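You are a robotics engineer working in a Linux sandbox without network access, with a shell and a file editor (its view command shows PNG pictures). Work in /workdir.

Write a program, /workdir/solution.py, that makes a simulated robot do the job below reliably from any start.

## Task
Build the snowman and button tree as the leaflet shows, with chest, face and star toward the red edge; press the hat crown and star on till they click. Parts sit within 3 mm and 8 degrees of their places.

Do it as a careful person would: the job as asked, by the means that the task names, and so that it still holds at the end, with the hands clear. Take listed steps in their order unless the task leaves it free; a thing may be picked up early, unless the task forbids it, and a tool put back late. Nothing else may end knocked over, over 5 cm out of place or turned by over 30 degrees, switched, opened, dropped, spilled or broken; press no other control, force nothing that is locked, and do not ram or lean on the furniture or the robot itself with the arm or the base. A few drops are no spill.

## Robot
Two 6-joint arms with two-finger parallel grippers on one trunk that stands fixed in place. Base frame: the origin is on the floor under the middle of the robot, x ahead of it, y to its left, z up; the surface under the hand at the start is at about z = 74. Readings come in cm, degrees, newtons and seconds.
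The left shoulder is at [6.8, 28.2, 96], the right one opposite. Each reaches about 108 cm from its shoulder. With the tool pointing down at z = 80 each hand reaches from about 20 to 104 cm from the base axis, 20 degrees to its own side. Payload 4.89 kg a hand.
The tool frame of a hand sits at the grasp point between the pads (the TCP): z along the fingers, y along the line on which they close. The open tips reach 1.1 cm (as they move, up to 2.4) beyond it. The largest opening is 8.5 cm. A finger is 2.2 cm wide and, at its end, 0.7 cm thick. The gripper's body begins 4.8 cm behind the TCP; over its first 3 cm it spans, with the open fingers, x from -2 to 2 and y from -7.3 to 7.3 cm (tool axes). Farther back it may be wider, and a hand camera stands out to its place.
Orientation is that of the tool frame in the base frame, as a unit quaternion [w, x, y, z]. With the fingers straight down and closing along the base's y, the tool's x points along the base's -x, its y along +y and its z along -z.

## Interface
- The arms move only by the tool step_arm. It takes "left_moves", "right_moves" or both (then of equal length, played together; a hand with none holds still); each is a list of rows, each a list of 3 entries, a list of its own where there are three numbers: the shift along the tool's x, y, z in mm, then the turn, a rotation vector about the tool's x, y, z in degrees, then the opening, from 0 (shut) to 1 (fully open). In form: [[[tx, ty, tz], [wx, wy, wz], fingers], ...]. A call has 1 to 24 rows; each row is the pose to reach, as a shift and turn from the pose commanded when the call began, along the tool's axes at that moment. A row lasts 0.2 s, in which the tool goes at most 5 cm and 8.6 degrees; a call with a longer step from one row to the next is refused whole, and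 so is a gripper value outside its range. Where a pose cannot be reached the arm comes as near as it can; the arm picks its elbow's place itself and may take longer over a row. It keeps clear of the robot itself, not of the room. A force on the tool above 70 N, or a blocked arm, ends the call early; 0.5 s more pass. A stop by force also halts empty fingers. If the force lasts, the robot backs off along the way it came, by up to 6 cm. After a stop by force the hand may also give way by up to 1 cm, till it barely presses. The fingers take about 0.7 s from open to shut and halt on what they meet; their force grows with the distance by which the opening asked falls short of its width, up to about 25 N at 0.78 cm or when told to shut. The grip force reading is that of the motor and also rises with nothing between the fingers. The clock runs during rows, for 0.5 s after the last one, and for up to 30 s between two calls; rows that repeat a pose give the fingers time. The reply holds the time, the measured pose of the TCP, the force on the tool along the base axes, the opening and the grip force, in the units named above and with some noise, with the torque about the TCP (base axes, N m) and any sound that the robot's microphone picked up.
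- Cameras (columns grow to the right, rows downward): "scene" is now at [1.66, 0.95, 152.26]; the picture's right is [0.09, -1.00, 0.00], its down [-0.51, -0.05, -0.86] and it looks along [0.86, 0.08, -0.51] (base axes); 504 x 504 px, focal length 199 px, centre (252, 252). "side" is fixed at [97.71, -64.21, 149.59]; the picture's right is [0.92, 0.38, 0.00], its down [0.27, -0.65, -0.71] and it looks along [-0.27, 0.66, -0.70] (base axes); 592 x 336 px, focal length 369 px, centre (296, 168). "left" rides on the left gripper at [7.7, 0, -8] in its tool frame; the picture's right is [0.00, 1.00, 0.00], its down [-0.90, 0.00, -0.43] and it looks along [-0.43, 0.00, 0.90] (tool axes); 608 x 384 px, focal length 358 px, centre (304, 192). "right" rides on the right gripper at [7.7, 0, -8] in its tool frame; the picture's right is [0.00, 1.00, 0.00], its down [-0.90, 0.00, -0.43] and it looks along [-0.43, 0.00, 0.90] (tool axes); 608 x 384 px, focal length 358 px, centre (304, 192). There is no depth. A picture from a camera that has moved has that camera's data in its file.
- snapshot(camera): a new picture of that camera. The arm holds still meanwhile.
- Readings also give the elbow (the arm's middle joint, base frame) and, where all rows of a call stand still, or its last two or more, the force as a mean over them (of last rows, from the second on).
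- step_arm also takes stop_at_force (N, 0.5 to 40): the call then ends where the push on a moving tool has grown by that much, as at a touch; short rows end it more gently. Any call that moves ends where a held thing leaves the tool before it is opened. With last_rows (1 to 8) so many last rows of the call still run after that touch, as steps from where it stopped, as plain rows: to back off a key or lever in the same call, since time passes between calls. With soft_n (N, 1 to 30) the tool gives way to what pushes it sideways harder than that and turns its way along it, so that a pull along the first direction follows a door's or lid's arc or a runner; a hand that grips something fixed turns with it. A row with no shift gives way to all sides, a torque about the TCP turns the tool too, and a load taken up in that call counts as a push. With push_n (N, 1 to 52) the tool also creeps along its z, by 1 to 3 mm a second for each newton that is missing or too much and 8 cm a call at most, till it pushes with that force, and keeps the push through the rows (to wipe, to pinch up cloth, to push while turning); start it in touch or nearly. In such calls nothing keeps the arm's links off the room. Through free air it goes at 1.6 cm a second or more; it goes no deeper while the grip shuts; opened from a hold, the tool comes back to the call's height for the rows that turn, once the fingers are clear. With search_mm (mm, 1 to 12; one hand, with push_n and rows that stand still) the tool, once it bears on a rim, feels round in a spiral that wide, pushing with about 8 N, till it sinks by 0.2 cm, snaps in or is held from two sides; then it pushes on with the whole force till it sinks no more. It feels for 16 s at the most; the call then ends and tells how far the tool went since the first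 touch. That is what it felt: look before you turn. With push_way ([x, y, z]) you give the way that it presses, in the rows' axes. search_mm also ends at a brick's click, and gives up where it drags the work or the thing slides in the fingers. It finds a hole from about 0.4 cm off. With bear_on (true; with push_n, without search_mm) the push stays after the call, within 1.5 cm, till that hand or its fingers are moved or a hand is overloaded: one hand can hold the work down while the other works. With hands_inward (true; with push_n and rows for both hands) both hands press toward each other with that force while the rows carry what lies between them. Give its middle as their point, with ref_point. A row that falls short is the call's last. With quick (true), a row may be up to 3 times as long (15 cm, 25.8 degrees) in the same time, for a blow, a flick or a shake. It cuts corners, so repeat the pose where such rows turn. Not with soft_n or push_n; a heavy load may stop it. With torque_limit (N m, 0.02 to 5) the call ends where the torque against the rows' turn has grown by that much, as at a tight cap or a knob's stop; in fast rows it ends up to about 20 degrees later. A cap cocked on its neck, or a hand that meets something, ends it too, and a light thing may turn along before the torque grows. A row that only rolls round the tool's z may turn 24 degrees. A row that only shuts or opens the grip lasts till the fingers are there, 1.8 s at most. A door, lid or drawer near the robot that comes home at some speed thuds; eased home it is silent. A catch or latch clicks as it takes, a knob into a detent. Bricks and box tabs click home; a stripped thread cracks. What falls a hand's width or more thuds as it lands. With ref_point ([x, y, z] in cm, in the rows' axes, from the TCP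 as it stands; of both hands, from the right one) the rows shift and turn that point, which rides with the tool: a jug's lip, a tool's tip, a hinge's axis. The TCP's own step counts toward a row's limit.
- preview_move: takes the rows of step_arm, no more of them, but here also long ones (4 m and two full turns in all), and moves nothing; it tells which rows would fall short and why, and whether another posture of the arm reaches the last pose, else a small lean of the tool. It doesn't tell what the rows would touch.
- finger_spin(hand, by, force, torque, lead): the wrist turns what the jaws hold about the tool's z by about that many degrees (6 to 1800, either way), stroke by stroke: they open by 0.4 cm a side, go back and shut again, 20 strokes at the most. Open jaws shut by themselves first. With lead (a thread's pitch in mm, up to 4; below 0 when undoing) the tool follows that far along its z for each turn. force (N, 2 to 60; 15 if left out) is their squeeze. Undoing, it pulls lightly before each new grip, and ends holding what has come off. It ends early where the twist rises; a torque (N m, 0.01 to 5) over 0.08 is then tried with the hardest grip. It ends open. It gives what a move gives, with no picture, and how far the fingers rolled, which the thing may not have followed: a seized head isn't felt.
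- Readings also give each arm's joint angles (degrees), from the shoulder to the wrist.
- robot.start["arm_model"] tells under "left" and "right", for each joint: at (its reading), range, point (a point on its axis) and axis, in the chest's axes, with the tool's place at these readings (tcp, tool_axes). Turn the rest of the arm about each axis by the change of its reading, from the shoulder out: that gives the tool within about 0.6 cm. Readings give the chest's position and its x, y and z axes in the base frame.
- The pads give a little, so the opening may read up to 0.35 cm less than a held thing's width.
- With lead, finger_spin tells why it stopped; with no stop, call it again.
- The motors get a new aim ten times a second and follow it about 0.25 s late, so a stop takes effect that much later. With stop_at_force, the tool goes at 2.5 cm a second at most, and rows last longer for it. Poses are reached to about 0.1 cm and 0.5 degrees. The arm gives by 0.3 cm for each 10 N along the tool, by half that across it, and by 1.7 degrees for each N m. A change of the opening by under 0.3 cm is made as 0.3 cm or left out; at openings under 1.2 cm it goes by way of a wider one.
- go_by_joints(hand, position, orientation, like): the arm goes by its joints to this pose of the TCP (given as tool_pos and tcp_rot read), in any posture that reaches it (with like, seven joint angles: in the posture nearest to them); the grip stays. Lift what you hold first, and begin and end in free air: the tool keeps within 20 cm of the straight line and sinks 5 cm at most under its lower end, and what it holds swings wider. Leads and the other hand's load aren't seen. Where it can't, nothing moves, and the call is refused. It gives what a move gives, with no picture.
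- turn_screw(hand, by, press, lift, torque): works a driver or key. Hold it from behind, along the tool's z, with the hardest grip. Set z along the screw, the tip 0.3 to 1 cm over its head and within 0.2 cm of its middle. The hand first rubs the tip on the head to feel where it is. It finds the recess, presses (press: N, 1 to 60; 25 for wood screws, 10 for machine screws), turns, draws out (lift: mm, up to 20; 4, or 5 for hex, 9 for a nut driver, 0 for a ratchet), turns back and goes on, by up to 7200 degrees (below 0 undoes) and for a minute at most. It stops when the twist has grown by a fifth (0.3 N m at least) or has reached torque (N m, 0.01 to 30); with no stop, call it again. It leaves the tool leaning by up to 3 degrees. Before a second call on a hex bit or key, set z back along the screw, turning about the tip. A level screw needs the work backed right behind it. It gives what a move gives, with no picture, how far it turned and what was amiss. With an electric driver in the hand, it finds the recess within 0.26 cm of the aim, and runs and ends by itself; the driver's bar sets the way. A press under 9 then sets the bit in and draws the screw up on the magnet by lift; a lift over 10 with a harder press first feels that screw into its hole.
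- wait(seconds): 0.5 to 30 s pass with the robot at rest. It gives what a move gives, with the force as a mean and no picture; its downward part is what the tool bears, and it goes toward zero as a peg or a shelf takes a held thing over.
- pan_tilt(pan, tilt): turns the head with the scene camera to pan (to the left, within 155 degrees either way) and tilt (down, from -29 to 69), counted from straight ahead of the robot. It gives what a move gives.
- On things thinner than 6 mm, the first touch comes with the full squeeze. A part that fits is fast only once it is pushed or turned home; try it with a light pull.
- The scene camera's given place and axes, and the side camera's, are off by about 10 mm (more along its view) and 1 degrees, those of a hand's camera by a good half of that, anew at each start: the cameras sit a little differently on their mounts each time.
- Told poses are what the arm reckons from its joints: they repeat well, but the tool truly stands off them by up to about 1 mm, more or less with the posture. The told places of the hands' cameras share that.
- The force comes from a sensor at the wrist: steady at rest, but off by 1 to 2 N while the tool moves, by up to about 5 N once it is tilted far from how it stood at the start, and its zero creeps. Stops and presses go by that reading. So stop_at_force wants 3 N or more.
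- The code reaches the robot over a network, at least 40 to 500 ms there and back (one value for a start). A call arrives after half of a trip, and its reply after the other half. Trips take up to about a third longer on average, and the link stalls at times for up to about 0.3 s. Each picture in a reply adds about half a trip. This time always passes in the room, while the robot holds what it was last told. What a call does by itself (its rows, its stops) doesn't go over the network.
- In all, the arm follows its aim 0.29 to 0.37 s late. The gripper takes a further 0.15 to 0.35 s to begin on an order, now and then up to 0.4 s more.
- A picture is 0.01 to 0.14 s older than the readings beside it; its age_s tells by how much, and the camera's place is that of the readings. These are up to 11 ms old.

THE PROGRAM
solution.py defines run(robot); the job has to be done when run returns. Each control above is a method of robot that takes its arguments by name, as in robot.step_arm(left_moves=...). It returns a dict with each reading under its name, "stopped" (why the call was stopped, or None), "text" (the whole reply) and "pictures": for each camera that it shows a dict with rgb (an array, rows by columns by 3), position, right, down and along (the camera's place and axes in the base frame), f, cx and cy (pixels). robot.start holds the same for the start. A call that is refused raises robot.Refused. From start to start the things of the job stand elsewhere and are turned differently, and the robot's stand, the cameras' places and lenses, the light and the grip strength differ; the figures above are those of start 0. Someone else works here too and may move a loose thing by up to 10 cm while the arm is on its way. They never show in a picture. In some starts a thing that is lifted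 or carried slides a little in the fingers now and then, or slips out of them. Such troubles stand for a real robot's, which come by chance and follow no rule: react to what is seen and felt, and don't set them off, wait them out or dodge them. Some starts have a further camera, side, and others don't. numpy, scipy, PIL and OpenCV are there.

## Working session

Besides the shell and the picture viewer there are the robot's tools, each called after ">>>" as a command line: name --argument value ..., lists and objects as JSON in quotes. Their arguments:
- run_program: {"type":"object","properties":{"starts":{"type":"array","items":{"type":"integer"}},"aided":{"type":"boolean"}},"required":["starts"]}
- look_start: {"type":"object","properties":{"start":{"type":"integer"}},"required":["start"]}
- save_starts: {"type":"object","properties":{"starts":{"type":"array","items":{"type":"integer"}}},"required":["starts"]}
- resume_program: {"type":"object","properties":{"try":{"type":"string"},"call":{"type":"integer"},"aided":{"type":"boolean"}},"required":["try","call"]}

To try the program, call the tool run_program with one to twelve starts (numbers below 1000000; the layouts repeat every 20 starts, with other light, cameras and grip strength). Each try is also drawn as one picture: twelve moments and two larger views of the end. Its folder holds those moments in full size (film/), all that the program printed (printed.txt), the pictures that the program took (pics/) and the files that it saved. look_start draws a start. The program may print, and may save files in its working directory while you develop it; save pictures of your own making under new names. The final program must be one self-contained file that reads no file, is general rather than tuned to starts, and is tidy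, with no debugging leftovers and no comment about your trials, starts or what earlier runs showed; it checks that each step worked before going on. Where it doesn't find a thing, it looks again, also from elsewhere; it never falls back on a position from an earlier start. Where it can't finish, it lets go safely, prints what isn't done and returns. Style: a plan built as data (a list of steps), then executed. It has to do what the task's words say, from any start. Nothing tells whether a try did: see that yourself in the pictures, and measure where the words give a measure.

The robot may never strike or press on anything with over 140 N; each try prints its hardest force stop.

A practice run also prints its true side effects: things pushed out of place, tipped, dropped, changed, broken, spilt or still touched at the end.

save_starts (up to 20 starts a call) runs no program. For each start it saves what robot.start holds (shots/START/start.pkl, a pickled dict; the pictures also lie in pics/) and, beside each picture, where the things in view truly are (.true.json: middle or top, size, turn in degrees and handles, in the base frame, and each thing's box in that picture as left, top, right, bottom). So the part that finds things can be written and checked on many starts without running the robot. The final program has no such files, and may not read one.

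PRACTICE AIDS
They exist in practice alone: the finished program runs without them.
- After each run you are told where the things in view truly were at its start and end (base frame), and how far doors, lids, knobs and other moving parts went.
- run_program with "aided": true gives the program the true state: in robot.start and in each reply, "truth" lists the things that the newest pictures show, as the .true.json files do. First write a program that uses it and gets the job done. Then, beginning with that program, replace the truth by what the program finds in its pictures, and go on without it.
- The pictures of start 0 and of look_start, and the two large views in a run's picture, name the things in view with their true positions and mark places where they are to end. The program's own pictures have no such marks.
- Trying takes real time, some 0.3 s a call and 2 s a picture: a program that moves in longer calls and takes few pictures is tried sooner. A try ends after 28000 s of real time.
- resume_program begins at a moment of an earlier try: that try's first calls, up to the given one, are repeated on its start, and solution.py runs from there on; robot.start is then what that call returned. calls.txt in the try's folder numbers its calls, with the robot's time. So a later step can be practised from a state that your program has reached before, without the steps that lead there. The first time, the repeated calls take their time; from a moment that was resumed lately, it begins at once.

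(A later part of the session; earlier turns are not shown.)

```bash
        picks = sorted((pick._replace(cost=pick.cost + 0.4 * (pick.arm is not self.arm)) for pick in picks),
                       key=lambda pick: pick.cost)
        pick = plan_transfer(scene, name, picks, self.goals(step), may_fall(step))
        choice = (pick, None) if pick else plan_staging(scene, self.arms, name, picks, self.goals(step), may_fall(step))
        if choice is None:
            raise Setback(f"no grip reaches the {name}")
        return choice

    def fetch(self, step):
        """Ends with the part in a grip that can place it."""
        scene, name = self.scene, step.part
        for _ in range(6):
            if name not in scene.poses:
                self.search(name, self.arm.pose[:3, 3])
            pick, _ = self.choose(step)
            self.use(pick.arm)
            if not self.inspect(name, heading_of(pick.tool) + 180 * (pick.tool[2, 0] < 0)):
                self.search(name, scene.poses[name][:3, 3])
                continue
            pick, stage = self.choose(step)
            if pick.arm is not self.arm:
                self.use(pick.arm)
                continue
            self.take(name, pick)
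            if stage is None:
                return
            self.put_down(stage[None])
        raise Setback(f"the {name} could not be taken")

    def take(self, name, pick):
        arm, scene = self.arm, self.scene
        DEBUG and print('   take', name, arm.side, 'cost', round(pick.cost, 1), 'heading', heading_of(pick.tool).round(), 'lean', np.degrees(np.arcsin(pick.tool[2, 0])).round(), pick.grip.width, pick.opening)
        arm.opening = pick.opening
        self.travel(shift(z=PARTS[name].height + 1.2) @ pick.tool)
        self.spoilt.append(pick.tool)
        if arm.slide(pick.tool, 0.5, stop_at_force=6):
            short = arm.pose[2, 3] - pick.tool[2, 3]
            self.rise(0.2 if short < 0.2 else 6)
            if short >= 0.2:
                del scene.poses[name]
                raise Setback(f"the fingers met something on their way to the {name}")
        arm.open_to(0)
        if abs(arm.gap - pick.grip.width) > 0.3:
            width = arm.gap
            arm.open_to(pick.opening)
            self.rise(6)
            del scene.poses[name]
            raise Setback(f"the fingers shut to {width:.1f} cm instead of on the {name}")
        in_hand = inv(arm.pose) @ scene.poses.pop(name)
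        in_hand[1, 3] -= apply(in_hand, apply(pick.grip.tool, (0, 0, 0)))[1]
        self.held, self.grip = name, Grip(inv(in_hand), pick.grip.width, 0)
        DEBUG and print('   gap', arm.gap, arm.force)
        DEBUG and self.snap("grip " + name)

    def let_go(self, pose):
        """Opens the fingers and lifts them clear; the part is then believed to be at this pose."""
        name, self.held = self.held, None
        self.check(self.arm.open_to(self.grip.width + 1.2))
        self.scene.poses[name] = pose
        self.rise(PARTS[name].height + 1.5)

    def put_down(self, stages):
        """Sets the held part down in one of these resting poses."""
        scene, arm = self.scene, self.arm
        place = plan_place(scene, scene.terrain(0), arm, arm.aim, self.grip, stages, 1.0)
        if place is None:
            raise Setback(f"there is no place to put the {self.held} down")
        DEBUG and print('   put down', place.part[:3, 3].round(1), yaw_of(place.part).round(), tilt_of(place.part).round(), place.short)
        self.travel(shift(z=3) @ place.tool)
        arm.slide(shift(z=0.03) @ place.tool, 0.4, stop_at_force=4)
        self.check(None)
        self.let_go(place.part)

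    def measure_grip(self, view):
        """Finds how the held part sits in the fingers."""
        name = self.held
        believed = view.tool @ inv(self.grip.tool)
        frame = shift(*middle_of(name, believed)) @ turn(Z, heading_of(view.tool))
        found = fit([view], PARTS[name].shape, believed, [0.3, 0.1, 0.03, 0, 0, 4 * bool(PARTS[name].period)], frame, (10, 6, 4, 3), 2)
        loose = fit([view], PARTS[name].shape, believed, [0.5, 0.1, 0.5, 0, 5, 4 * bool(PARTS[name].period)], frame, (14, 10, 6, 4, 3), 2)
        DEBUG and print('   in hand', name, *[(round(f.support, 2), f.points, six_of(inv(frame) @ f.pose @ inv(believed) @ frame).round(2)) for f in (found, loose)])
        if found.support > 0.6:
            self.grip = self.grip._replace(tool=inv(found.pose) @ view.tool)
        covered = np.zeros(view.free.shape, np.uint8)
        for piece in PARTS[name].shape:
            fill(covered, view.project(apply(view.tool @ inv(self.grip.tool), piece.points)), 1)
        view.free &= cv2.dilate(covered, np.ones((11, 11), np.uint8)) == 0

    def aim_at(self, step):
        """Measures the held part and the board from beside the post, and plans the way down."""
        scene, arm = self.scene, self.arm

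        def plan():
            place = plan_place(scene, scene.terrain(0), arm, arm.aim, self.grip, self.goals(step), may_fall(step))
            if place is None:
                raise Setback(f"the {step.part} cannot be placed in this grip")
            return place

        tool = plan().tool
        heading = heading_of(tool) + 180 * (tool[2, 0] < 0)
        beside = raised(shift(*apply(turn(Z, heading), (5, 0, 0))) @ tool, scene.table + TRAVEL_LEVEL)
        self.travel(beside if np.isfinite(arm.strain(beside)) else raised(tool, scene.table + TRAVEL_LEVEL))
        view = self.snap("hover " + step.part)
        self.measure_grip(view)
        for attempt in range(4):
            if scene.track("board", [view]):
                return plan()
            if attempt:
                scene.find_furnishing("board", [view])
            for view in self.look_at(apply(scene.poses["board"], (0, 0, 6)), 32 + 4 * attempt, heading + 40 * attempt, 20,
                                     scene.table + TRAVEL_LEVEL, "reboard"):
                self.measure_grip(view)
        raise Setback("the board is not where it was")

    def fit_on(self, step):
        """Lowers the held part over its post, presses it home if it clicks, and lets go."""
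        arm, scene = self.arm, self.scene
        place = self.aim_at(step)
        depth = scene.table + POSTS[step.post].top - place.part[2, 3] - place.short
        DEBUG and print('   place', step.part, 'heading', heading_of(place.tool).round(), 'lean', np.degrees(np.arcsin(place.tool[2, 0])).round(), 'short', round(place.short, 2), 'cost', round(place.cost, 1))
        self.travel(shift(z=depth + 1.4) @ place.tool)
        stopped = arm.slide(shift(z=0.05) @ place.tool, 0.5, stop_at_force=5)
        self.check(None)
        left = arm.pose[2, 3] - place.tool[2, 3]
        DEBUG and print('   down', stopped, 'left', round(left, 2), 'depth', round(depth, 2), arm.force, arm.heard)
        if stopped and left > max(min(depth - 0.7, 3 - place.short), 0.3):
            DEBUG and self.snap("stuck " + step.part)
            self.rise(depth + 1.4 - left)
            raise Setback(f"the {step.part} stuck {left:.1f} cm above its place")
        if step.clicks:
            self.press(step, place)
        self.let_go(place.part)
        scene.built[step.part] = inv(scene.poses["board"]) @ scene.poses.pop(step.part)

    def press(self, step, place):
        arm = self.arm
        for force in (14, 24, 34):
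            if "snap" in arm.heard or "click" in arm.heard:
                break
            stopped = arm.slide(shift(z=-force / 30 - 0.3) @ place.tool, 0.15, stop_at_force=force)
            DEBUG and print('   press', force, stopped, round(arm.pose[2, 3] - place.tool[2, 3], 2), arm.force, arm.heard)
        arm.slide(shift(z=0.05) @ place.tool)

    def verify(self, step):
        """Looks whether the part sits in its place."""
        scene, name = self.scene, step.part
        heading = heading_of(self.arm.aim) + 180 * (self.arm.aim[2, 0] < 0)
        for turned in (0, 70):
            for view in self.look_at(middle_of(name, scene.pose(name)), 25, heading + turned, 5, scene.table + 21, "after " + name):
                scene.track("board", [view])
                seat = scene.pose(name)
                found = fit([view], PARTS[name].shape, seat, [0.15, 0.15, 0.5, 0, 0, 8 * bool(PARTS[name].period)], None, (8, 5, 3, 2), 1.6)
                DEBUG and print('   verify', name, round(found.support, 2), found.points, six_of(inv(seat) @ found.pose).round(2))
                if found.support > 0.55:
                    return

    def build(self, step):
        self.spoilt = []
        for _ in range(8):
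            try:
                if not self.held:
                    self.fetch(step)
                self.fit_on(step)
                self.verify(step)
                return
            except Setback as setback:
                print(f"{step.part}: {setback}")
        raise Setback(f"the {step.part} is not in its place")

    def finish(self):
        self.travel(parking(self.arm))


def run(robot):
    builder = Builder(robot)
    try:
        builder.get_ready()
        for step in PLAN:
            DEBUG and print(step.part, DEBUG.t)
            builder.build(step)
        print("The snowman and the tree are built.")
    except Setback as setback:
        print("Not finished:", setback)
    builder.finish()
E
cat > ../dbg.py <<'E'

import pickle, time
class _Debug:
    t=0
    def __init__(s): s.log=[]
    def snap(s,tag,view,b):
        s.log.append(dict(tag=tag,pic=s.pic,side=view.arm.side,gap=view.gap,mount=view.arm.mount.copy(),gains=view.arm.gains,poses={k:v.copy() for k,v in b.scene.poses.items()},built=dict(b.scene.built),table=b.scene.table,held=b.held,grip=b.grip and tuple(b.grip),t=s.t,call=s.calls))
DEBUG=_Debug()
class _Robot:
    def __init__(s,r): s._r=r;s.start=r.start;s.Refused=r.Refused;DEBUG.calls=0
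    def __getattr__(s,n):
        def f(**k):
            rep=getattr(s._r,n)(**k);DEBUG.calls+=1
            if 't' in rep: DEBUG.t=rep['t']
            if n=='snapshot':
                p=dict(rep['pictures'][k['camera']]);p['png']=cv2.imencode('.png',p.pop('rgb'))[1];DEBUG.pic=p
            for l in rep['text'].splitlines():
                if l.startswith('heard'): print('   ',l,'t',DEBUG.t,'call',DEBUG.calls)
            return rep
        return f
_run=run
def run(robot):
    import sys,builtins
    f=open('dbg.txt','w');op=builtins.print
    def pr(*a,**k):
        op(*[str(x).replace('np.float64','').replace('array','') for x in a],file=f,flush=True)
        if not str(a[0]).startswith(' ') and (len(a)==1 or not isinstance(a[1],float)): op(*a,f'(t {DEBUG.t} call {DEBUG.calls})')
    globals()['print']=pr
    np.set_printoptions(precision=2,suppress=True,linewidth=200)
    try: _run(_Robot(robot))
    finally: pickle.dump(DEBUG.log,open('views.pkl','wb'))
E
cd .. && cat > mk.sh <<'E'
cd /workdir; cat src/*.py dbg.py > solution.py; python -c "import ast;ast.parse(open('solution.py').read())"
E
sh mk.sh; cat > t11.py <<'E'
from dev import *
import dev
for st in (101,104,105,106,107):
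    L,T=pickle.load(open(f'runs/007_start{st}/log2.pkl','rb'));A={s:Arm(fr,s) for s in('right','left')};V=[(t,View(p,A[s])) for t,s,p in L]
    class RB: start=fr.start
    B=Builder(RB);B.arms=list(A.values());B.arm=B.arms[0];S=B.scene
    sv=[v for t,v in V if t=='survey']
    for n in FURNISHINGS: S.find_furnishing(n,sv)
    for a in A.values():
        fit([v for t,v in V if v.arm is a],BOARD,S.poses['board'],[2,2,.15,0,0,5],reaches=(16,12,8,6,4,3,2,2),mount_play=[.7,.7,1.2,.7,.7,.7]);a.aim=parking(a)
    for n in list(S.poses): S.track(n,sv)
    S.left_bound=S.poses['blue tray'][1,3]+36
    S.find_parts(list(PARTS),sv);print(st,[n for n in PARTS if n not in S.poses]);o=[]
    for step in PLAN:
        n=step.part;t0=time.time()
        if n in S.poses:
            try:
                pick,stage=B.choose(step);pl=plan_place(S,S.terrain(0,n),pick.arm,pick.tool,pick.grip,B.goals(step),may_fall(step))
                o.append(f"{n[:9]} {pick.arm.side[0]} c{pick.cost:.1f} h{heading_of(pick.tool):.0f} l{np.degrees(np.arcsin(pick.tool[2,0])):.0f} "+(f"->h{heading_of(pl.tool):.0f} c{pl.cost:.1f} s{pl.short:.1f}" if pl else 'STAGE')+f" {time.time()-t0:.1f}s")
            except Setback as e: o.append(str(e))
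            del S.poses[n]
        S.built[n]=seat_of(step)
    print(' | '.join(o))
E
python t11.py
```

```text
101 []
trunk r c0.3 h-50 l33 ->h-54 c0.1 s0.0 0.6s | gift l c0.7 h-88 l33 ->h-174 c0.3 s0.0 0.1s | snowball l c0.7 h70 l33 ->h66 c0.7 s1.1 0.7s | chest l c0.8 h-268 l33 ->h-264 c0.2 s0.0 0.3s | scarf l c0.7 h-70 l33 ->h-124 c0.2 s0.0 0.7s | head l c0.7 h2 l33 ->h6 c0.2 s0.0 0.3s | hat brim l c0.7 h50 l33 ->h56 c0.1 s0.0 0.8s | hat band l c0.8 h-90 l33 ->h-114 c0.1 s0.0 0.6s | hat crown l c0.7 h60 l33 ->h66 c0.2 s0.0 0.5s | widest gr r c0.3 h-70 l33 ->h-64 c0.1 s0.0 0.5s | widest te r c0.3 h-50 l33 ->h-64 c0.1 s0.0 1.2s | large gre r c0.7 h0 l33 ->h16 c0.1 s0.0 1.1s | large tea r c0.3 h70 l33 ->h-234 c0.2 s0.0 0.6s | medium gr r c0.5 h-90 l33 ->h-54 c0.1 s0.0 0.3s | medium te r c0.3 h-80 l33 ->h-74 c0.2 s0.0 0.6s | small gre r c0.3 h-70 l33 ->h-74 c0.2 s0.0 0.5s | small tea l c0.8 h70 l33 ->h66 c0.1 s0.0 0.8s | star r c0.8 h-128 l45 ->h6 c0.5 s0.0 0.1s
104 ['large teal button']
trunk r c0.3 h-60 l33 ->h-58 c0.1 s0.0 0.8s | gift l c0.8 h5 l33 ->h-258 c0.6 s0.0 0.1s | snowball l c0.7 h70 l33 ->h72 c0.7 s1.1 0.9s | chest l c0.8 h-86 l33 ->h-168 c0.4 s0.1 0.2s | scarf l c0.7 h50 l33 ->h62 c0.2 s0.0 0.9s | head r c0.7 h5 l33 ->h-78 c0.3 s0.0 0.3s | hat brim r c0.7 h-50 l33 ->h-58 c0.1 s0.0 1.0s | hat band l c0.8 h-90 l33 ->h-138 c0.1 s0.0 0.8s | hat crown l c0.7 h60 l33 ->h72 c0.2 s0.0 0.7s | widest gr r c0.3 h90 l33 ->h-248 c0.1 s0.0 0.6s | widest te r c0.3 h60 l33 ->h-268 c0.1 s0.0 1.1s | large gre r c0.8 h-160 l33 ->h-118 c0.1 s0.0 1.1s | medium gr r c0.5 h-80 l33 ->h-38 c0.1 s0.0 0.4s | medium te r c0.3 h70 l33 ->h-268 c0.2 s0.0 0.6s | small gre r c0.3 h-70 l33 ->h-68 c0.1 s0.0 0.6s | small tea r c0.8 h-230 l33 ->h-268 c0.2 s0.0 1.1s | star r c0.8 h-225 l46 ->h-258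 c0.8 s0.0 0.1s
105 []
trunk r c0.4 h-70 l33 ->h-71 c0.1 s0.0 0.7s | gift l c0.8 h-93 l33 ->h-141 c0.2 s0.0 0.1s | snowball l c0.8 h80 l33 ->h69 c0.7 s1.1 0.6s | chest l c1.0 h-237 l33 ->h-231 c0.2 s0.0 0.1s | scarf l c0.7 h-70 l33 ->h-101 c0.2 s0.0 0.6s | head l c0.8 h-2 l33 ->h39 c0.2 s0.0 0.2s | hat brim l c0.8 h70 l33 ->h69 c0.1 s0.0 0.6s | hat band l c0.8 h-90 l33 ->h-141 c0.1 s0.0 0.5s | hat crown l c0.7 h70 l33 ->h59 c0.1 s0.0 0.5s | widest gr r c0.4 h-70 l33 ->h-61 c0.1 s0.0 0.5s | widest te r c0.3 h-60 l33 ->h-71 c0.1 s0.0 0.9s | large gre r c0.5 h-30 l33 ->h-31 c0.1 s0.0 0.6s | large tea r c0.3 h-60 l33 ->h-61 c0.2 s0.0 0.6s | medium gr r c0.5 h-90 l33 ->h-71 c0.1 s0.0 0.2s | medium te r c0.4 h-80 l33 ->h-71 c0.1 s0.0 0.5s | small gre r c0.3 h-70 l33 ->h-71 c0.2 s0.0 0.5s | small tea l c0.8 h80 l33 ->h69 c0.1 s0.0 0.5s | star r c0.7 h-21 l-50 ->h39 c0.2 s0.0 0.2s
106 []
trunk r c0.4 h-60 l33 ->h-57 c0.1 s0.0 0.5s | gift l c0.8 h0 l33 ->h-27 c0.3 s0.0 0.1s | snowball l c0.8 h-90 l33 ->h-107 c0.7 s1.1 0.6s | chest l c0.8 h90 l33 ->h-117 c0.7 s0.0 0.2s | scarf l c0.7 h-70 l33 ->h-117 c0.2 s0.0 0.7s | head l c0.9 h12 l33 ->h-195 c0.9 s0.0 0.3s | hat brim l c0.7 h70 l33 ->h63 c0.1 s0.0 0.7s | hat band l c1.0 h-130 l33 ->h-197 c0.2 s0.0 0.8s | hat crown l c0.7 h70 l33 ->h63 c0.2 s0.0 0.6s | widest gr r c0.4 h-260 l33 ->h-217 c0.1 s0.0 0.6s | widest te r c0.3 h-60 l33 ->h-67 c0.2 s0.0 1.2s | large gre r c0.8 h-190 l33 ->h-167 c0.1 s0.0 0.9s | large tea r c0.3 h-70 l33 ->h-67 c0.2 s0.0 0.7s | medium gr r c0.4 h-80 l33 ->h-67 c0.2 s0.0 0.9s | medium te r c0.4 h90 l33 ->h-217 c0.2 s0.0 0.5s | small gre r c0.3 h-50 l33 ->h-57 c0.2 s0.0 0.6s | no grip reaches the small teal button | star r c2.3 h-264 l38 ->h-207 c1.6 s0.0 0.1s
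107 []
trunk r c0.4 h-250 l33 ->h-231 c0.1 s0.0 0.6s | gift l c0.8 h-96 l33 ->h-181 c0.3 s0.0 0.1s | snowball l c0.7 h70 l33 ->h69 c0.7 s1.1 0.5s | chest l c0.8 h84 l33 ->h89 c0.1 s0.0 0.2s | scarf l c0.7 h-70 l33 ->h-121 c0.2 s0.0 0.6s | head l c0.9 h6 l33 ->h11 c0.3 s0.0 0.2s | hat brim l c0.8 h60 l33 ->h69 c0.1 s0.0 0.6s | hat band l c0.8 h-30 l33 ->h-71 c0.1 s0.0 0.6s | hat crown l c0.7 h70 l33 ->h79 c0.2 s0.0 0.5s | widest gr r c0.3 h-70 l33 ->h-71 c0.1 s0.0 0.6s | widest te r c0.3 h-40 l33 ->h-61 c0.2 s0.0 1.1s | large gre r c0.5 h-240 l33 ->h-241 c0.1 s0.0 0.3s | large tea r c0.3 h-70 l33 ->h-71 c0.2 s0.0 0.7s | medium gr r c0.4 h-80 l33 ->h-71 c0.1 s0.0 0.5s | medium te r c0.3 h-80 l33 ->h-71 c0.1 s0.0 0.5s | small gre r c0.3 h-70 l33 ->h-81 c0.2 s0.0 0.5s | small tea l c1.0 h-250 l33 ->h-261 c0.1 s0.0 1.0s | star r c1.0 h-157 l47 STAGE 0.6s
```

```bash
cd /workdir; ls; wc -l src/*.py dbg.py dev.py; cat mk.sh; cat src/a_geo.py src/b_things.py
```

```text
c0.npy
cal0.py
cal1.py
dbg.py
dev.py
ex.py
lib0.py
m1.py
m2.py
m3.py
m4.py
m5.py
m6.py
mk.sh
mont.py
off.py
pics
runs
shots
solution.py
src
start0
t10.py
t11.py
t2.py
t3.py
t4.py
t5.py
t6.py
t7.py
t8.py
t9.py
t_cal.py
t_ik.py
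v
   76 src/a_geo.py
  189 src/b_things.py
  271 src/c_vision.py
  103 src/d_arm.py
  163 src/e_scene.py
  178 src/f_plan.py
  379 src/g_job.py
   31 dbg.py
   28 dev.py
 1418 total
cd /workdir; cat src/*.py dbg.py > solution.py; python -c "import ast;ast.parse(open('solution.py').read())"
"""Builds the snowman and the button tree on the snow board.

Lengths are in cm, angles in degrees, poses are 4 x 4 matrices in the base frame.
"""
from collections import namedtuple
from functools import lru_cache
from itertools import product

import cv2
import numpy as np
from scipy.ndimage import gaussian_filter1d
from scipy.spatial import ConvexHull
from scipy.spatial.transform import Rotation

# ---------------------------------------------------------------- geometry

X, Y, Z = 0, 1, 2


def turn(axis, degrees):
    """The pose turned about one axis; an array of angles gives an array of poses."""
    angle = np.radians(degrees)
    pose = np.zeros(np.shape(angle) + (4, 4))
    j, k = (axis + 1) % 3, (axis + 2) % 3
    pose[..., axis, axis] = pose[..., 3, 3] = 1
    pose[..., j, j] = pose[..., k, k] = np.cos(angle)
    pose[..., k, j], pose[..., j, k] = np.sin(angle), -np.sin(angle)
    return pose


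def shift(x=0.0, y=0.0, z=0.0):
    pose = turn(Z, np.zeros(np.broadcast(x, y, z).shape))
    pose[..., 0, 3], pose[..., 1, 3], pose[..., 2, 3] = x, y, z
    return pose


def nudge(six):
    """The pose given by a shift and a rotation vector."""
    pose = shift(*six[:3])
    pose[:3, :3] = Rotation.from_rotvec(six[3:], degrees=True).as_matrix()
    return pose


def six_of(pose):
    return np.r_[pose[:3, 3], Rotation.from_matrix(pose[:3, :3]).as_rotvec(degrees=True)]


def apply(pose, points):
    return np.asarray(points) @ np.swapaxes(pose[..., :3, :3], -1, -2) + (
        pose[..., None, :3, 3] if pose.ndim > 2 else pose[:3, 3])


def wrap(angle, period=360):
    return (angle + period / 2) % period - period / 2


def yaw_of(pose):
    return np.degrees(np.arctan2(pose[..., 1, 0], pose[..., 0, 0]))


def tilt_of(pose):
    return np.degrees(np.arccos(np.clip(pose[..., 2, 2], -1, 1)))


def apart(a, b):
    """The distance and the angle between two poses."""
    six = six_of(inv(a) @ b)
    return norm(six[:3]), norm(six[3:])


def facing(heading, lean):
    """The tool pointing down, its body leaning toward the heading and its camera on top."""
    return turn(Z, heading) @ turn(Y, 180 + np.asarray(lean))


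inv, norm = np.linalg.inv, np.linalg.norm

# ---------------------------------------------------------------- the things of the job

Piece = namedtuple("Piece", "colour points faces")


def solid(colour, points):
    hull = ConvexHull(points)
    return Piece(colour, hull.points[hull.vertices], np.unique(hull.equations.round(4), axis=0))


def mark(colour, points):
    """A flat patch of colour on a solid."""
    return Piece(colour, np.array(points, float), None)


def box(xs, ys, zs):
    return np.array(list(product(xs, ys, zs)), float)


def lathe(profile, count=32):
    """A round body about z from its (radius, height) profile."""
    angles = np.arange(count) * 2 * np.pi / count
    return np.array([(r * np.cos(a), r * np.sin(a), z) for r, z in profile for a in angles])


def disc(width, height, rounding):
    foot = [(width / 2 - rounding * inward, rounding * up) for inward, up in ((1, 0), (0.3, 0.3), (0, 1))]
    return lathe(foot + [(r, height - z) for r, z in foot])


def ball(width, height):
    return lathe([(np.sqrt(width ** 2 / 4 - z ** 2), z + height / 2) for z in np.linspace(-height / 2, height / 2, 11)])


def stick(start, end, start_radius, end_radius):
    along = np.subtract(end, start)
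    pose = shift(*start)
    pose[:3, :3] = Rotation.align_vectors([along], [[0, 0, 1]])[0].as_matrix()
    return apply(pose, lathe([(start_radius, 0), (end_radius, norm(along))], 10))


def finger_reach(gap):
    """How far the finger tips reach beyond the tool's origin at this opening."""
    return 2.4 - 5.715 * (1 - np.sqrt(1 - (gap / 11.43 - 0.109) ** 2))


def finger_blocks(gap):
    """Convex blocks round both fingers, in the tool frame."""
    tip, inner = finger_reach(gap), gap / 2
    pad = np.r_[box((-1.1, 1.1), (inner, inner + 0.75), [tip]),
                box((-1.1, 1.1), (inner, inner + 1.45), (tip - 0.6, tip - 3.75))]
    link = np.r_[box((-1.4, 1.4), (inner + 0.5, inner + 1.9), [tip - 3.2]),
                 box((-1.9, 1.9), (inner + 0.5, inner + 3.2), [tip - 4.6]),
                 box((-1.9, 1.9), (0.6, max(inner + 3.2, 6.0)), [-7.5])]
    return [block * [1, side, 1] for block in (pad, link) for side in (1, -1)]


def hand_blocks(gap):
    """Convex blocks round the whole gripper with its camera, in the tool frame."""
    camera = [(x, y, z) for x, z in ((6.4, -9.4), (8.6, -8.3), (10, -10.4), (7.6, -11.7)) for y in (-2.1, 2.1)]
    return finger_blocks(gap) + [
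        box((-2.2, 2.2), (-3.8, 3.8), (-4.8, -10.3)), lathe([(3.9, -10.3), (4.2, -20)], 12), np.array(camera),
        box((3, 7.6), (-1.5, 1.5), (-11.2, -12.8)), box((-5.7, -2.8), (-2.5, 2.5), (-8.3, -12.1))]


def skin(blocks, spacing):
    """Points spread over the faces of convex blocks."""
    points = [np.vstack(blocks)]
    for block in blocks:
        for corners in block[ConvexHull(block).simplices]:
            count = int(norm(corners - np.roll(corners, 1, 0), axis=1).max() / spacing) + 1
            shares = np.array([(i, j, count - i - j) for i in range(count + 1) for j in range(count + 1 - i)])
            points.append(shares @ corners / count)
    points = np.vstack(points)
    _, kept = np.unique((points / spacing * 1.3).round(), axis=0, return_index=True)
    return np.vstack([*blocks, points[kept]])


@lru_cache(maxsize=None)
def hand_points(gap):
    return skin(hand_blocks(gap), 0.6)


# A grip is a tool pose in the part's frame, the part's width between the pads, and a cost.
Grip = namedtuple("Grip", "tool width cost")
Post = namedtuple("Post", "x y top")
# rests: the ways in which a part can lie, upright first. period: the turn after which it looks the same.
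Part = namedtuple("Part", "shape height period rests grips")
Furnishing = namedtuple("Furnishing", "patch shape bulk yaws margin")

UPRIGHT = np.eye(4)
LEANS = {33: 0.0, 42: 0.4, 22: 0.8, 52: 1.5}
ALL_ROUND = range(0, 360, 10)


def grips_on(width, low, headings=ALL_ROUND, leans=LEANS, rest=UPRIGHT, centre=(0, 0, 0), cost=0.0):
    """Grips with level jaws on a resting part, the pads' lowest corner this low over the ground.

    The tool leans, so that a rod coming up through the part passes in front of the palm.
    """
    x, y, _ = apply(rest, centre)
    return [Grip(inv(rest) @ shift(x, y, low) @ turn(Z, heading) @ shift(0.15 * np.sign(lean)) @ facing(0, lean)
                 @ shift(1.1 * np.sign(lean), 0, -finger_reach(width)), width, cost + extra)
            for heading in headings for lean, extra in leans.items()]


def ring(colour, width, height, rounding=0.15, low=0.15):
    return Part([solid(colour, disc(width, height, rounding))], height, 0, [UPRIGHT], grips_on(width, low))


def snowball():
    return Part([solid("white", ball(5.4, 4.4))], 4.4, 0, [UPRIGHT], grips_on(5.4, 1.3))


def chest():
    arms = [solid("twig", stick((2 * side, 0, 2.17), (4.25 * side, 0, 3.12), 0.17, 0.17)) for side in (1, -1)]
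    grips = [grip for slant in (0, 12, -12, 24, -24)
             for grip in grips_on(4.5, 1.0, (slant, slant + 180), cost=abs(slant) / 60)]
    return Part([solid("white", ball(4.5, 3.7)), *arms], 3.7, 360, [UPRIGHT], grips)


def head():
    nose = solid("orange", stick((0, -1.6, 1.45), (0, -3.25, 1.45), 0.31, 0.06))
    grips = [grip for slant in (0, 12, -12, 24, -24, 36, -36)
             for grip in grips_on(3.6, 0.6, (slant + 90, slant - 90), cost=abs(slant) / 90)]
    return Part([solid("white", ball(3.6, 3.0)), nose], 3.0, 360, [UPRIGHT], grips)


def gift():
    ribbons = [mark("yellow", box((-x, x), (-y, y), [2.42])) for x, y in ((0.22, 1.3), (1.3, 0.22))]
    return Part([solid("purple", box((-1.3, 1.3), (-1.3, 1.3), (0, 2.4))), *ribbons], 2.4, 90, [UPRIGHT],
                grips_on(2.6, 0.5, range(0, 360, 90)))


def star():
    kite = [(0, 0), (-0.55, 0.76), (0, 2.1), (0.55, 0.76)]
    point = np.array([(x, y, z) for x, z in kite for y in (-0.55, 0.55)])
    shape = [solid("yellow", apply(shift(z=2.86) @ turn(Y, 72 * k), point)) for k in range(5)]
    lying = shift(0, 2.6, 0.95) @ turn(X, 95)
    steep = {45: 0.2, 38: 0.4, 55: 0.4, -45: 0.6, -38: 0.6}
    grips = grips_on(1.1, 2.15, (0, 180))
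    for rest in (lying, lying @ turn(Z, 180)):
        grips += grips_on(4.0, 0.15, (90, -90), steep, rest, (0, 0, 3.51))
        grips += grips_on(4.96, 0.15, (0, 180), LEANS, rest, (0, 0, 2.48), cost=2)
    return Part(shape + [solid("yellow", disc(1.8, 1.9, 0.12))], 4.96, 180, [UPRIGHT, lying], grips)


PARTS = {
    "trunk": ring("brown", 2.2, 2.2, low=0.3), "gift": gift(), "snowball": snowball(), "chest": chest(),
    "scarf": ring("red", 4.0, 1.0, 0.25), "head": head(), "hat brim": ring("dark", 4.2, 0.9),
    "hat band": ring("pink", 2.7, 0.9), "hat crown": ring("dark", 2.6, 2.0, low=0.3), "star": star(),
    **{f"{size} {colour} button": ring(colour, width, 1.1, 0.25)
       for colour, widths in (("green", (5.4, 4.5, 3.6, 2.7)), ("teal", (4.95, 4.05, 3.15, 2.25)))
       for size, width in zip(("widest", "large", "medium", "small"), widths)},
}

# In the board's frame the red edge lies toward -y, and so does the front of every part.
BOARD_TOP, TRAY_FLOOR, TRAY_RIM = 2.0, 0.5, 1.25
POSTS = {"long rod": Post(-5.6, 1.2, 17.2), "short rod": Post(5.6, 1.2, 14.4), "square peg": Post(0, -2.8, 3.3)}


def board():
    slab = box((-10, 10), (-5.5, 5.5), (0, BOARD_TOP))
    rods = [lathe([(0.4, BOARD_TOP), (0.4, top - 0.2), (0.25, top)], 16) + [x, y, 0]
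            for x, y, top in (POSTS["long rod"], POSTS["short rod"])]
    x, y, top = POSTS["square peg"]
    shape = [mark("white", box((-10, 10), (-5.5, 5.5), [BOARD_TOP + 0.01])),
             mark("red", box((-9.8, 9.8), (-5.3, -4.7), [BOARD_TOP + 0.02])),
             *[solid("wood", rod) for rod in rods], solid(None, slab)]
    peg = box((x - 0.45, x + 0.45), (y - 0.45, y + 0.45), (0, top))
    return Furnishing(shape[0], shape, [slab, peg, *[rod + [0, 0, 0.8] for rod in rods]], (0, 180), 0.2)


def tray(colour):
    xs, ys = (-14.45, 14.45), (-13.5, 13.5)
    rims = [box((x, x - 0.5 * np.sign(x)), ys, [TRAY_RIM]) for x in xs]
    rims += [box(xs, (y, y - 0.5 * np.sign(y)), [TRAY_RIM]) for y in ys]
    return Furnishing(mark(colour, box(xs, ys, [TRAY_RIM])), [solid(colour, box(xs, ys, (0, TRAY_RIM)))],
                      [box(xs, ys, [TRAY_FLOOR]), *rims], (0, 180), 0.25)


def leaflet():
    face = mark("white", apply(turn(Y, -62), box((0, 29.7), (-21, 21), [0])))
    steps = [box((0.53 * z, 18), (-21, 21), [z + 2]) for z in range(0, 26, 2)]
    return Furnishing(face, [face], steps, (-40, 40), 1.2)


FURNISHINGS = {"board": board(), "blue tray": tray("blue"), "tan tray": tray("tan"), "leaflet": leaflet()}
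```

```bash
cd /workdir; cat src/c_vision.py
```

```text
# ---------------------------------------------------------------- vision

# Shades of each colour as log(R/G), log(B/G) and log(brightness), the table top being 0, 0, 0.
PALETTE = {
    "grey": [(0, 0, 0.05), (0, 0, -0.2), (0, 0, -0.45)],
    "white": [(0.045, -0.03, 0.45), (0.045, -0.03, 0.25), (0.05, -0.04, 0.05)],
    "dark": [(0.03, 0.01, -0.75), (0.03, 0.01, -1.1), (0, 0, -1.6)],
    "blue": [(-0.2, 0.2, -0.05), (-0.23, 0.22, -0.4), (-0.3, 0.25, -0.85)],
    "tan": [(0.13, -0.2, 0.35), (0.14, -0.22, 0.05), (0.17, -0.28, -0.35)],
    "wood": [(0.22, -0.36, 0.05), (0.27, -0.42, -0.35)],
    "brown": [(0.3, -0.22, -0.55), (0.24, -0.15, -0.9), (0.38, -0.3, -0.95), (0.25, -0.2, -1.4)],
    "red": [(1.15, -0.08, -0.5), (0.8, -0.08, -0.35), (1.0, -0.1, -1.0)],
    "pink": [(0.55, 0.15, -0.05), (0.65, 0.17, -0.55), (0.35, 0.1, 0.15)],
    "green": [(-0.75, -0.48, -0.5), (-0.6, -0.42, -1.1), (-0.4, -0.3, -0.2)],
    "teal": [(-0.85, -0.12, -0.15), (-0.8, -0.14, -0.7), (-0.55, -0.15, -1.15), (-0.4, -0.08, 0.15)],
    "purple": [(0.25, 0.45, -0.2), (0.3, 0.58, -0.6), (0.3, 0.55, -1.1)],
    "yellow": [(0.28, -1.1, -0.1), (0.33, -1.15, -0.55), (0.22, -0.75, 0.1)],
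    "orange": [(0.58, -0.55, -0.15), (0.62, -0.6, -0.6)],
}
SHADE_LOW, SHADE_STEP, SHADE_COUNT = np.array([-1.3, -1.7, -2.4]), np.array([0.025, 0.025, 0.08]), (120, 104, 44)
CAMERA = shift(7.7, 0, -8) @ turn(Y, -25.56) @ turn(Z, 90)


def likeness_tables():
    """For every shade, how likely it is to be each colour of the palette."""
    shades = (np.indices(SHADE_COUNT).reshape(3, -1).T + 0.5) * SHADE_STEP + SHADE_LOW
    nearness = {}
    for colour, samples in PALETTE.items():
        spreads = [[0.05 + 0.13 * np.hypot(r, b)] * 2 + [0.22] for r, b, _ in samples]
        squares = [(((shades - sample) / spread) ** 2).sum(1) for sample, spread in zip(samples, spreads)]
        nearness[colour] = (1 + np.min(squares, 0) / 6) ** -4
    total = sum(nearness.values())
    nearness["twig"] = nearness["brown"] + nearness["dark"] + nearness["grey"] * (shades[:, 2] < -0.2)
    return {colour: (value / total).astype(np.float32) for colour, value in nearness.items()}


LIKENESS = likeness_tables()


def table_colour(rgb):
    """The prevailing grey of a picture of the table."""
    pixels = rgb[:250:4, ::4].reshape(-1, 3) + 1.0
    chroma, middle = np.log(pixels[:, ::2] / pixels[:, 1:2]), np.zeros(2)
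    for spread in (0.3, 0.15, 0.08, 0.05):
        grey = np.argsort(abs(chroma - middle).max(1))[:max((abs(chroma - middle).max(1) < spread).sum(), 50)]
        middle = np.median(chroma[grey], 0)
    return np.median(pixels[grey], 0)


def fill(image, pixels, value):
    corners = cv2.convexHull(np.clip(pixels * 8, -1e5, 1e5).round().astype(np.int32))
    cv2.fillConvexPoly(image, corners, value, shift=3)


class View:
    """A picture from a hand camera, with the means to project into it."""

    def __init__(self, picture, arm):
        self.arm, self.gap = arm, arm.gap
        self.told = shift(*picture["position"])
        self.told[:3, :3] = Rotation.from_matrix(np.c_[picture["right"], picture["down"], picture["along"]]).as_matrix()
        self.tool = self.told @ inv(CAMERA)
        self.focal, self.middle = picture["f"], np.array([picture["cx"], picture["cy"]]) - 0.5
        if arm.gains is None:
            arm.gains = table_colour(picture["rgb"])
        self.rgb = cv2.GaussianBlur((picture["rgb"] / arm.gains).astype(np.float32), (0, 0), 0.6)
        level = self.rgb + 0.08
        shade = np.log(np.dstack([level[..., ::2] / level[..., 1:2], level.mean(2)]))
        cells = np.moveaxis((shade - SHADE_LOW) / SHADE_STEP, 2, 0).astype(int)
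        self.shade = np.ravel_multi_index(cells, SHADE_COUNT, mode="clip").astype(np.int32)
        self.uncover()

    @property
    def pose(self):
        return self.told @ self.arm.mount

    def uncover(self):
        """Marks the pixels that the fingers leave free."""
        covered = np.zeros(self.shade.shape, np.uint8)
        for block in finger_blocks(self.gap):
            fill(covered, self.project(apply(self.tool, block)), 1)
        self.free = cv2.dilate(covered, np.ones((9, 9), np.uint8)) == 0

    def project(self, points):
        local = apply(inv(self.pose), points)
        return self.focal * local[..., :2] / np.maximum(local[..., 2:], 0.5) + self.middle

    def on_level(self, pixel, height):
        """The point at this height that a pixel shows."""
        ray = self.pose[:3, :3] @ np.r_[(pixel - self.middle) / self.focal, 1]
        return self.pose[:3, 3] + ray * (height - self.pose[2, 3]) / min(ray[2], -1e-3)

    def scale_at(self, point):
        """Pixels to a centimetre."""
        return self.focal / max(apply(inv(self.pose), point)[2], 5.0)

    def likeness(self, colour):
        return LIKENESS[colour][self.shade]

    def shows(self, pixels, margin=4):
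        column, row = np.round(pixels).astype(int).T
        height, width = self.free.shape
        inside = (column >= margin) & (column < width - margin) & (row >= margin) & (row < height - margin)
        return inside & self.free[np.clip(row, 0, height - 1), np.clip(column, 0, width - 1)]


def pierces(eye, points, piece, beyond):
    """Whether the rays from the eye meet a solid piece before the points, or also beyond them."""
    start = piece.faces[:, :3] @ eye + piece.faces[:, 3] - (0.04 if beyond else 0)
    slope = (points - eye) @ piece.faces[:, :3].T
    crossing = -start / np.where(abs(slope) < 1e-9, 1e-9, slope)
    enter = np.where(slope < 0, crossing, -np.inf).max(1)
    leave = np.where(slope >= 0, crossing, np.inf).min(1)
    return enter < np.minimum(leave, np.inf if beyond else 1)


def outline(view, shape, pose):
    """For each piece: its colour, points of its visible outline and their normals in the picture."""
    eye = apply(inv(pose), view.pose[:3, 3])
    for piece in shape:
        if piece.colour is None:
            continue
        pixels = view.project(apply(pose, piece.points))
        ring = cv2.convexHull(pixels.astype(np.float32), returnPoints=False)[:, 0]
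        ring = np.r_[ring, ring[0]]
        sides = np.diff(pixels[ring], axis=0)
        lengths = norm(sides, axis=1) + 1e-9
        gone = np.r_[0, np.cumsum(lengths)]
        count = int(np.clip(gone[-1] / 3, 8, 120))
        marks = (np.arange(count) + 0.5) / count * gone[-1]
        side = np.searchsorted(gone, marks) - 1
        part = ((marks - gone[side]) / lengths[side])[:, None]
        points = piece.points[ring[side]] * (1 - part) + piece.points[ring[side + 1]] * part
        seen = view.shows(view.project(apply(pose, points)))
        for other in shape:
            if other is not piece and other.faces is not None:
                seen &= ~pierces(eye, points, other, beyond=other.colour == piece.colour)
        if seen.any():
            yield piece.colour, points[seen], (sides[side, ::-1] * [1, -1] / lengths[side, None])[seen]


def find_edges(view, colour, pixels, normals, reach):
    """How far along each normal the colour ends, and how surely."""
    steps = np.arange(-reach - 4, reach + 4.1, 0.5)
    probes = (pixels[:, None] + normals[:, None] * steps[:, None]).astype(np.float32)
    rgb = cv2.remap(view.rgb, probes, None, cv2.INTER_LINEAR, borderMode=cv2.BORDER_REPLICATE)
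    like = LIKENESS[colour][cv2.remap(view.shade, probes, None, cv2.INTER_NEAREST, borderMode=cv2.BORDER_REPLICATE)]
    slope = norm(gaussian_filter1d(rgb, 1.4, axis=1, order=1), axis=2)
    slope += 0.3 * np.maximum(-gaussian_filter1d(like, 1.8, axis=1, order=1), 0)
    like = gaussian_filter1d(like, 1.4, axis=1)
    inside, outside = np.roll(like, 4, 1), np.roll(like, -4, 1)
    sure = slope / (slope + 0.015) * (0.15 + 0.85 * np.sqrt(inside)) * (1 - 0.6 * outside)
    peak = (slope >= np.roll(slope, 1, 1)) & (slope >= np.roll(slope, -1, 1)) & (abs(steps) <= reach)
    best = np.argmax(peak * sure * np.exp(-(steps / reach) ** 2 / 2), 1)
    row = np.arange(len(pixels))
    before, at, after = slope[row, best - 1], slope[row, best], slope[row, np.minimum(best + 1, len(steps) - 1)]
    between = np.clip((before - after) / (2 * (before - 2 * at + after) - 1e-9), -1, 1)
    return steps[best] + between / 2, (peak * sure)[row, best]


Fit = namedtuple("Fit", "pose support points")


def fit(views, shape, pose, play, frame=None, reaches=(6, 4, 3, 2), slack=1.3, mount_play=None):
    """Moves a shape until its outline lies on the edges in the views.

    play is how far it may shift and turn along the axes of frame (by default level, at the shape's
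    origin). With mount_play, the mount of the views' camera is fitted too. The support is the
    share of the outline that lies on an edge of the right colour.
    """
    frame = shift(*pose[:3, 3]) if frame is None else frame
    carried, arm = inv(frame) @ pose, views[0].arm
    spread = np.r_[play, mount_play or [0] * 6]
    state = np.r_[np.zeros(6), six_of(arm.mount) if mount_play else np.zeros(6)]
    for reach in reaches:
        moved = frame @ nudge(state[:6])
        rows, offsets, weights = [np.zeros((0, 12))], [[]], [[]]
        for view in views:
            for colour, points, normals in outline(view, shape, moved @ carried):
                local = apply(carried, points)
                to_camera = inv(view.pose) @ moved
                seen = apply(to_camera, local)
                offset, sure = find_edges(view, colour, view.project(apply(moved, local)), normals, reach)
                pull = view.focal / seen[:, 2:] * np.c_[normals, -(normals * seen[:, :2]).sum(1) / seen[:, 2]]
                push = pull @ to_camera[:3, :3]
                rows.append(np.c_[push, np.radians(np.cross(local, push)), -pull, -np.radians(np.cross(seen, pull))])
                offsets.append(offset)
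                weights.append(sure)
        rows, offsets, weights = np.concatenate(rows) * spread, np.concatenate(offsets), np.concatenate(weights)
        change = np.zeros(12)
        for softness in (1, 0.6, 0.4, 0.3, 0.25):
            trust = weights / (1 + ((offsets - rows @ change) / (softness * reach)) ** 2) ** 2
            change = np.linalg.solve(rows.T * trust @ rows + np.eye(12),
                                     rows.T * trust @ offsets - state / np.maximum(spread, 1e-9))
        state += change * spread
        if mount_play:
            arm.mount = nudge(state[6:])
    on_edge = np.minimum(weights / 0.4, 1) * (abs(offsets - rows @ change) < slack)
    return Fit(frame @ nudge(state[:6]) @ carried, on_edge.sum() / max(len(on_edge), 1), len(on_edge))


def match(view, shape, poses, radius, free):
    """Slides the picture of a small shape in each pose over the view: the best score and its pose."""
    centre = apply(poses[0], shape[0].points.mean(0))
    scale = view.scale_at(centre)
    extent = max(norm(apply(pose, piece.points) - centre, axis=1).max() for pose in poses[:2] for piece in shape)
    half, reach = int(1.25 * extent * scale) + 5, int(radius * scale) + 1
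    corner = np.round(view.project(centre)) - half
    shade, known = (cv2.warpAffine(image, np.c_[np.eye(2), reach - corner], (2 * (half + reach) + 1,) * 2,
                                   flags=cv2.INTER_NEAREST) for image in (view.shade, free.view(np.uint8)))
    colours = sorted({piece.colour for piece in shape})
    patches = [(LIKENESS[colour][shade] - 0.5) * known for colour in colours]
    best = (-np.inf, poses[0])
    for pose in poses:
        eye = apply(inv(pose), view.pose[:3, 3])
        behind = pierces(eye, np.array([piece.points.mean(0) for piece in shape]), shape[0], False)
        labels = np.zeros((2 * half + 1,) * 2, np.uint8)
        for k in sorted(range(len(shape)), key=lambda k: 0 if k == 0 else -1 if behind[k] else 1):
            fill(labels, view.project(apply(pose, shape[k].points)) - corner, colours.index(shape[k].colour) + 1)
        scores, weights = 0, np.sqrt(np.bincount(labels.ravel(), minlength=len(colours) + 1)[1:] + 1)
        for label, (patch, weight) in enumerate(zip(patches, weights / weights.sum()), 1):
            inside = (labels == label).astype(np.float32)
            around = cv2.dilate(inside, np.ones((7, 7), np.uint8)) - inside
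            kernel = inside / max(inside.sum(), 1) - around / max(around.sum(), 1)
            scores = scores + cv2.matchTemplate(patch, kernel, cv2.TM_CCORR) * weight
        _, score, _, spot = cv2.minMaxLoc(scores)
        if score > best[0]:
            found = view.on_level(view.project(centre) + spot - reach, centre[2])
            best = (score, shift(*(found - centre)) @ pose)
    return best


def scan(views, patch, poses, inset):
    """For each pose of a large four-cornered patch: how much its colour ends along its sides."""
    corners, middle = patch.points[[0, 1, 3, 2]], patch.points.mean(0)
    ends = np.roll(corners, -1, 0)
    points = np.concatenate([corners + (ends - corners) * part for part in np.linspace(0.1, 0.9, 5)])
    outward = np.tile((corners + ends) / 2 - middle, (5, 1))
    outward *= inset / norm(outward, axis=1, keepdims=True)
    inner, outer = apply(poses, points - outward), apply(poses, points + outward)
    total, count = 0, 0
    for view in views:
        like = np.pad(np.where(view.free, cv2.blur(view.likeness(patch.colour), (5, 5)) ** 2, np.nan), 1, constant_values=np.nan)
        spots = np.clip(view.project(np.array([inner, outer])) + 1.5, 0, np.subtract(like.shape[::-1], 1)).astype(int)
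        contrast = np.subtract(*like[spots[..., 1], spots[..., 0]])
        total, count = total + np.nan_to_num(contrast), count + np.isfinite(contrast)
    return (total / (count + 0.3)).mean(1)


def blobs(view, colour, radius, free, height, count):
    """The points at this height where the strongest patches of a colour lie."""
    spread = radius * view.scale_at(view.on_level(view.middle, height)) * 0.7
    zoom = min(1.0, 3 / spread)
    like = cv2.resize(view.likeness(colour) * free, None, fx=zoom, fy=zoom, interpolation=cv2.INTER_AREA)
    contrast = cv2.GaussianBlur(like, (0, 0), spread * zoom) - 0.8 * cv2.GaussianBlur(like, (0, 0), 2 * spread * zoom)
    rows, columns = np.nonzero((contrast == cv2.dilate(contrast, np.ones((7, 7), np.uint8))) & (contrast > 0.08))
    order = np.argsort(-contrast[rows, columns])[:count]
    return [view.on_level((np.array([columns[k], rows[k]]) + 0.5) / zoom - 0.5, height) for k in order]


def shows_front(views, shape, pose):
    """Whether the chest's top button lies on the side that the pose calls its front."""
    evidence = 0.0
    for view, side in product(views, (1, -1)):
        spots = np.array([(0, -2.06 * side, 2.8), (0, -1.66 * side, 3.4)])
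        pixels = view.project(apply(pose, spots))
        if view.shows(pixels).all() and not pierces(apply(inv(pose), view.pose[:3, 3]), spots, shape[0], False).any():
            button, snow = (cv2.getRectSubPix(view.rgb, (1, 1), tuple(pixel)).mean() for pixel in pixels)
            evidence += side * (0.6 - button / snow) * view.scale_at(pose[:3, 3]) ** 2
    return evidence >= 0
```

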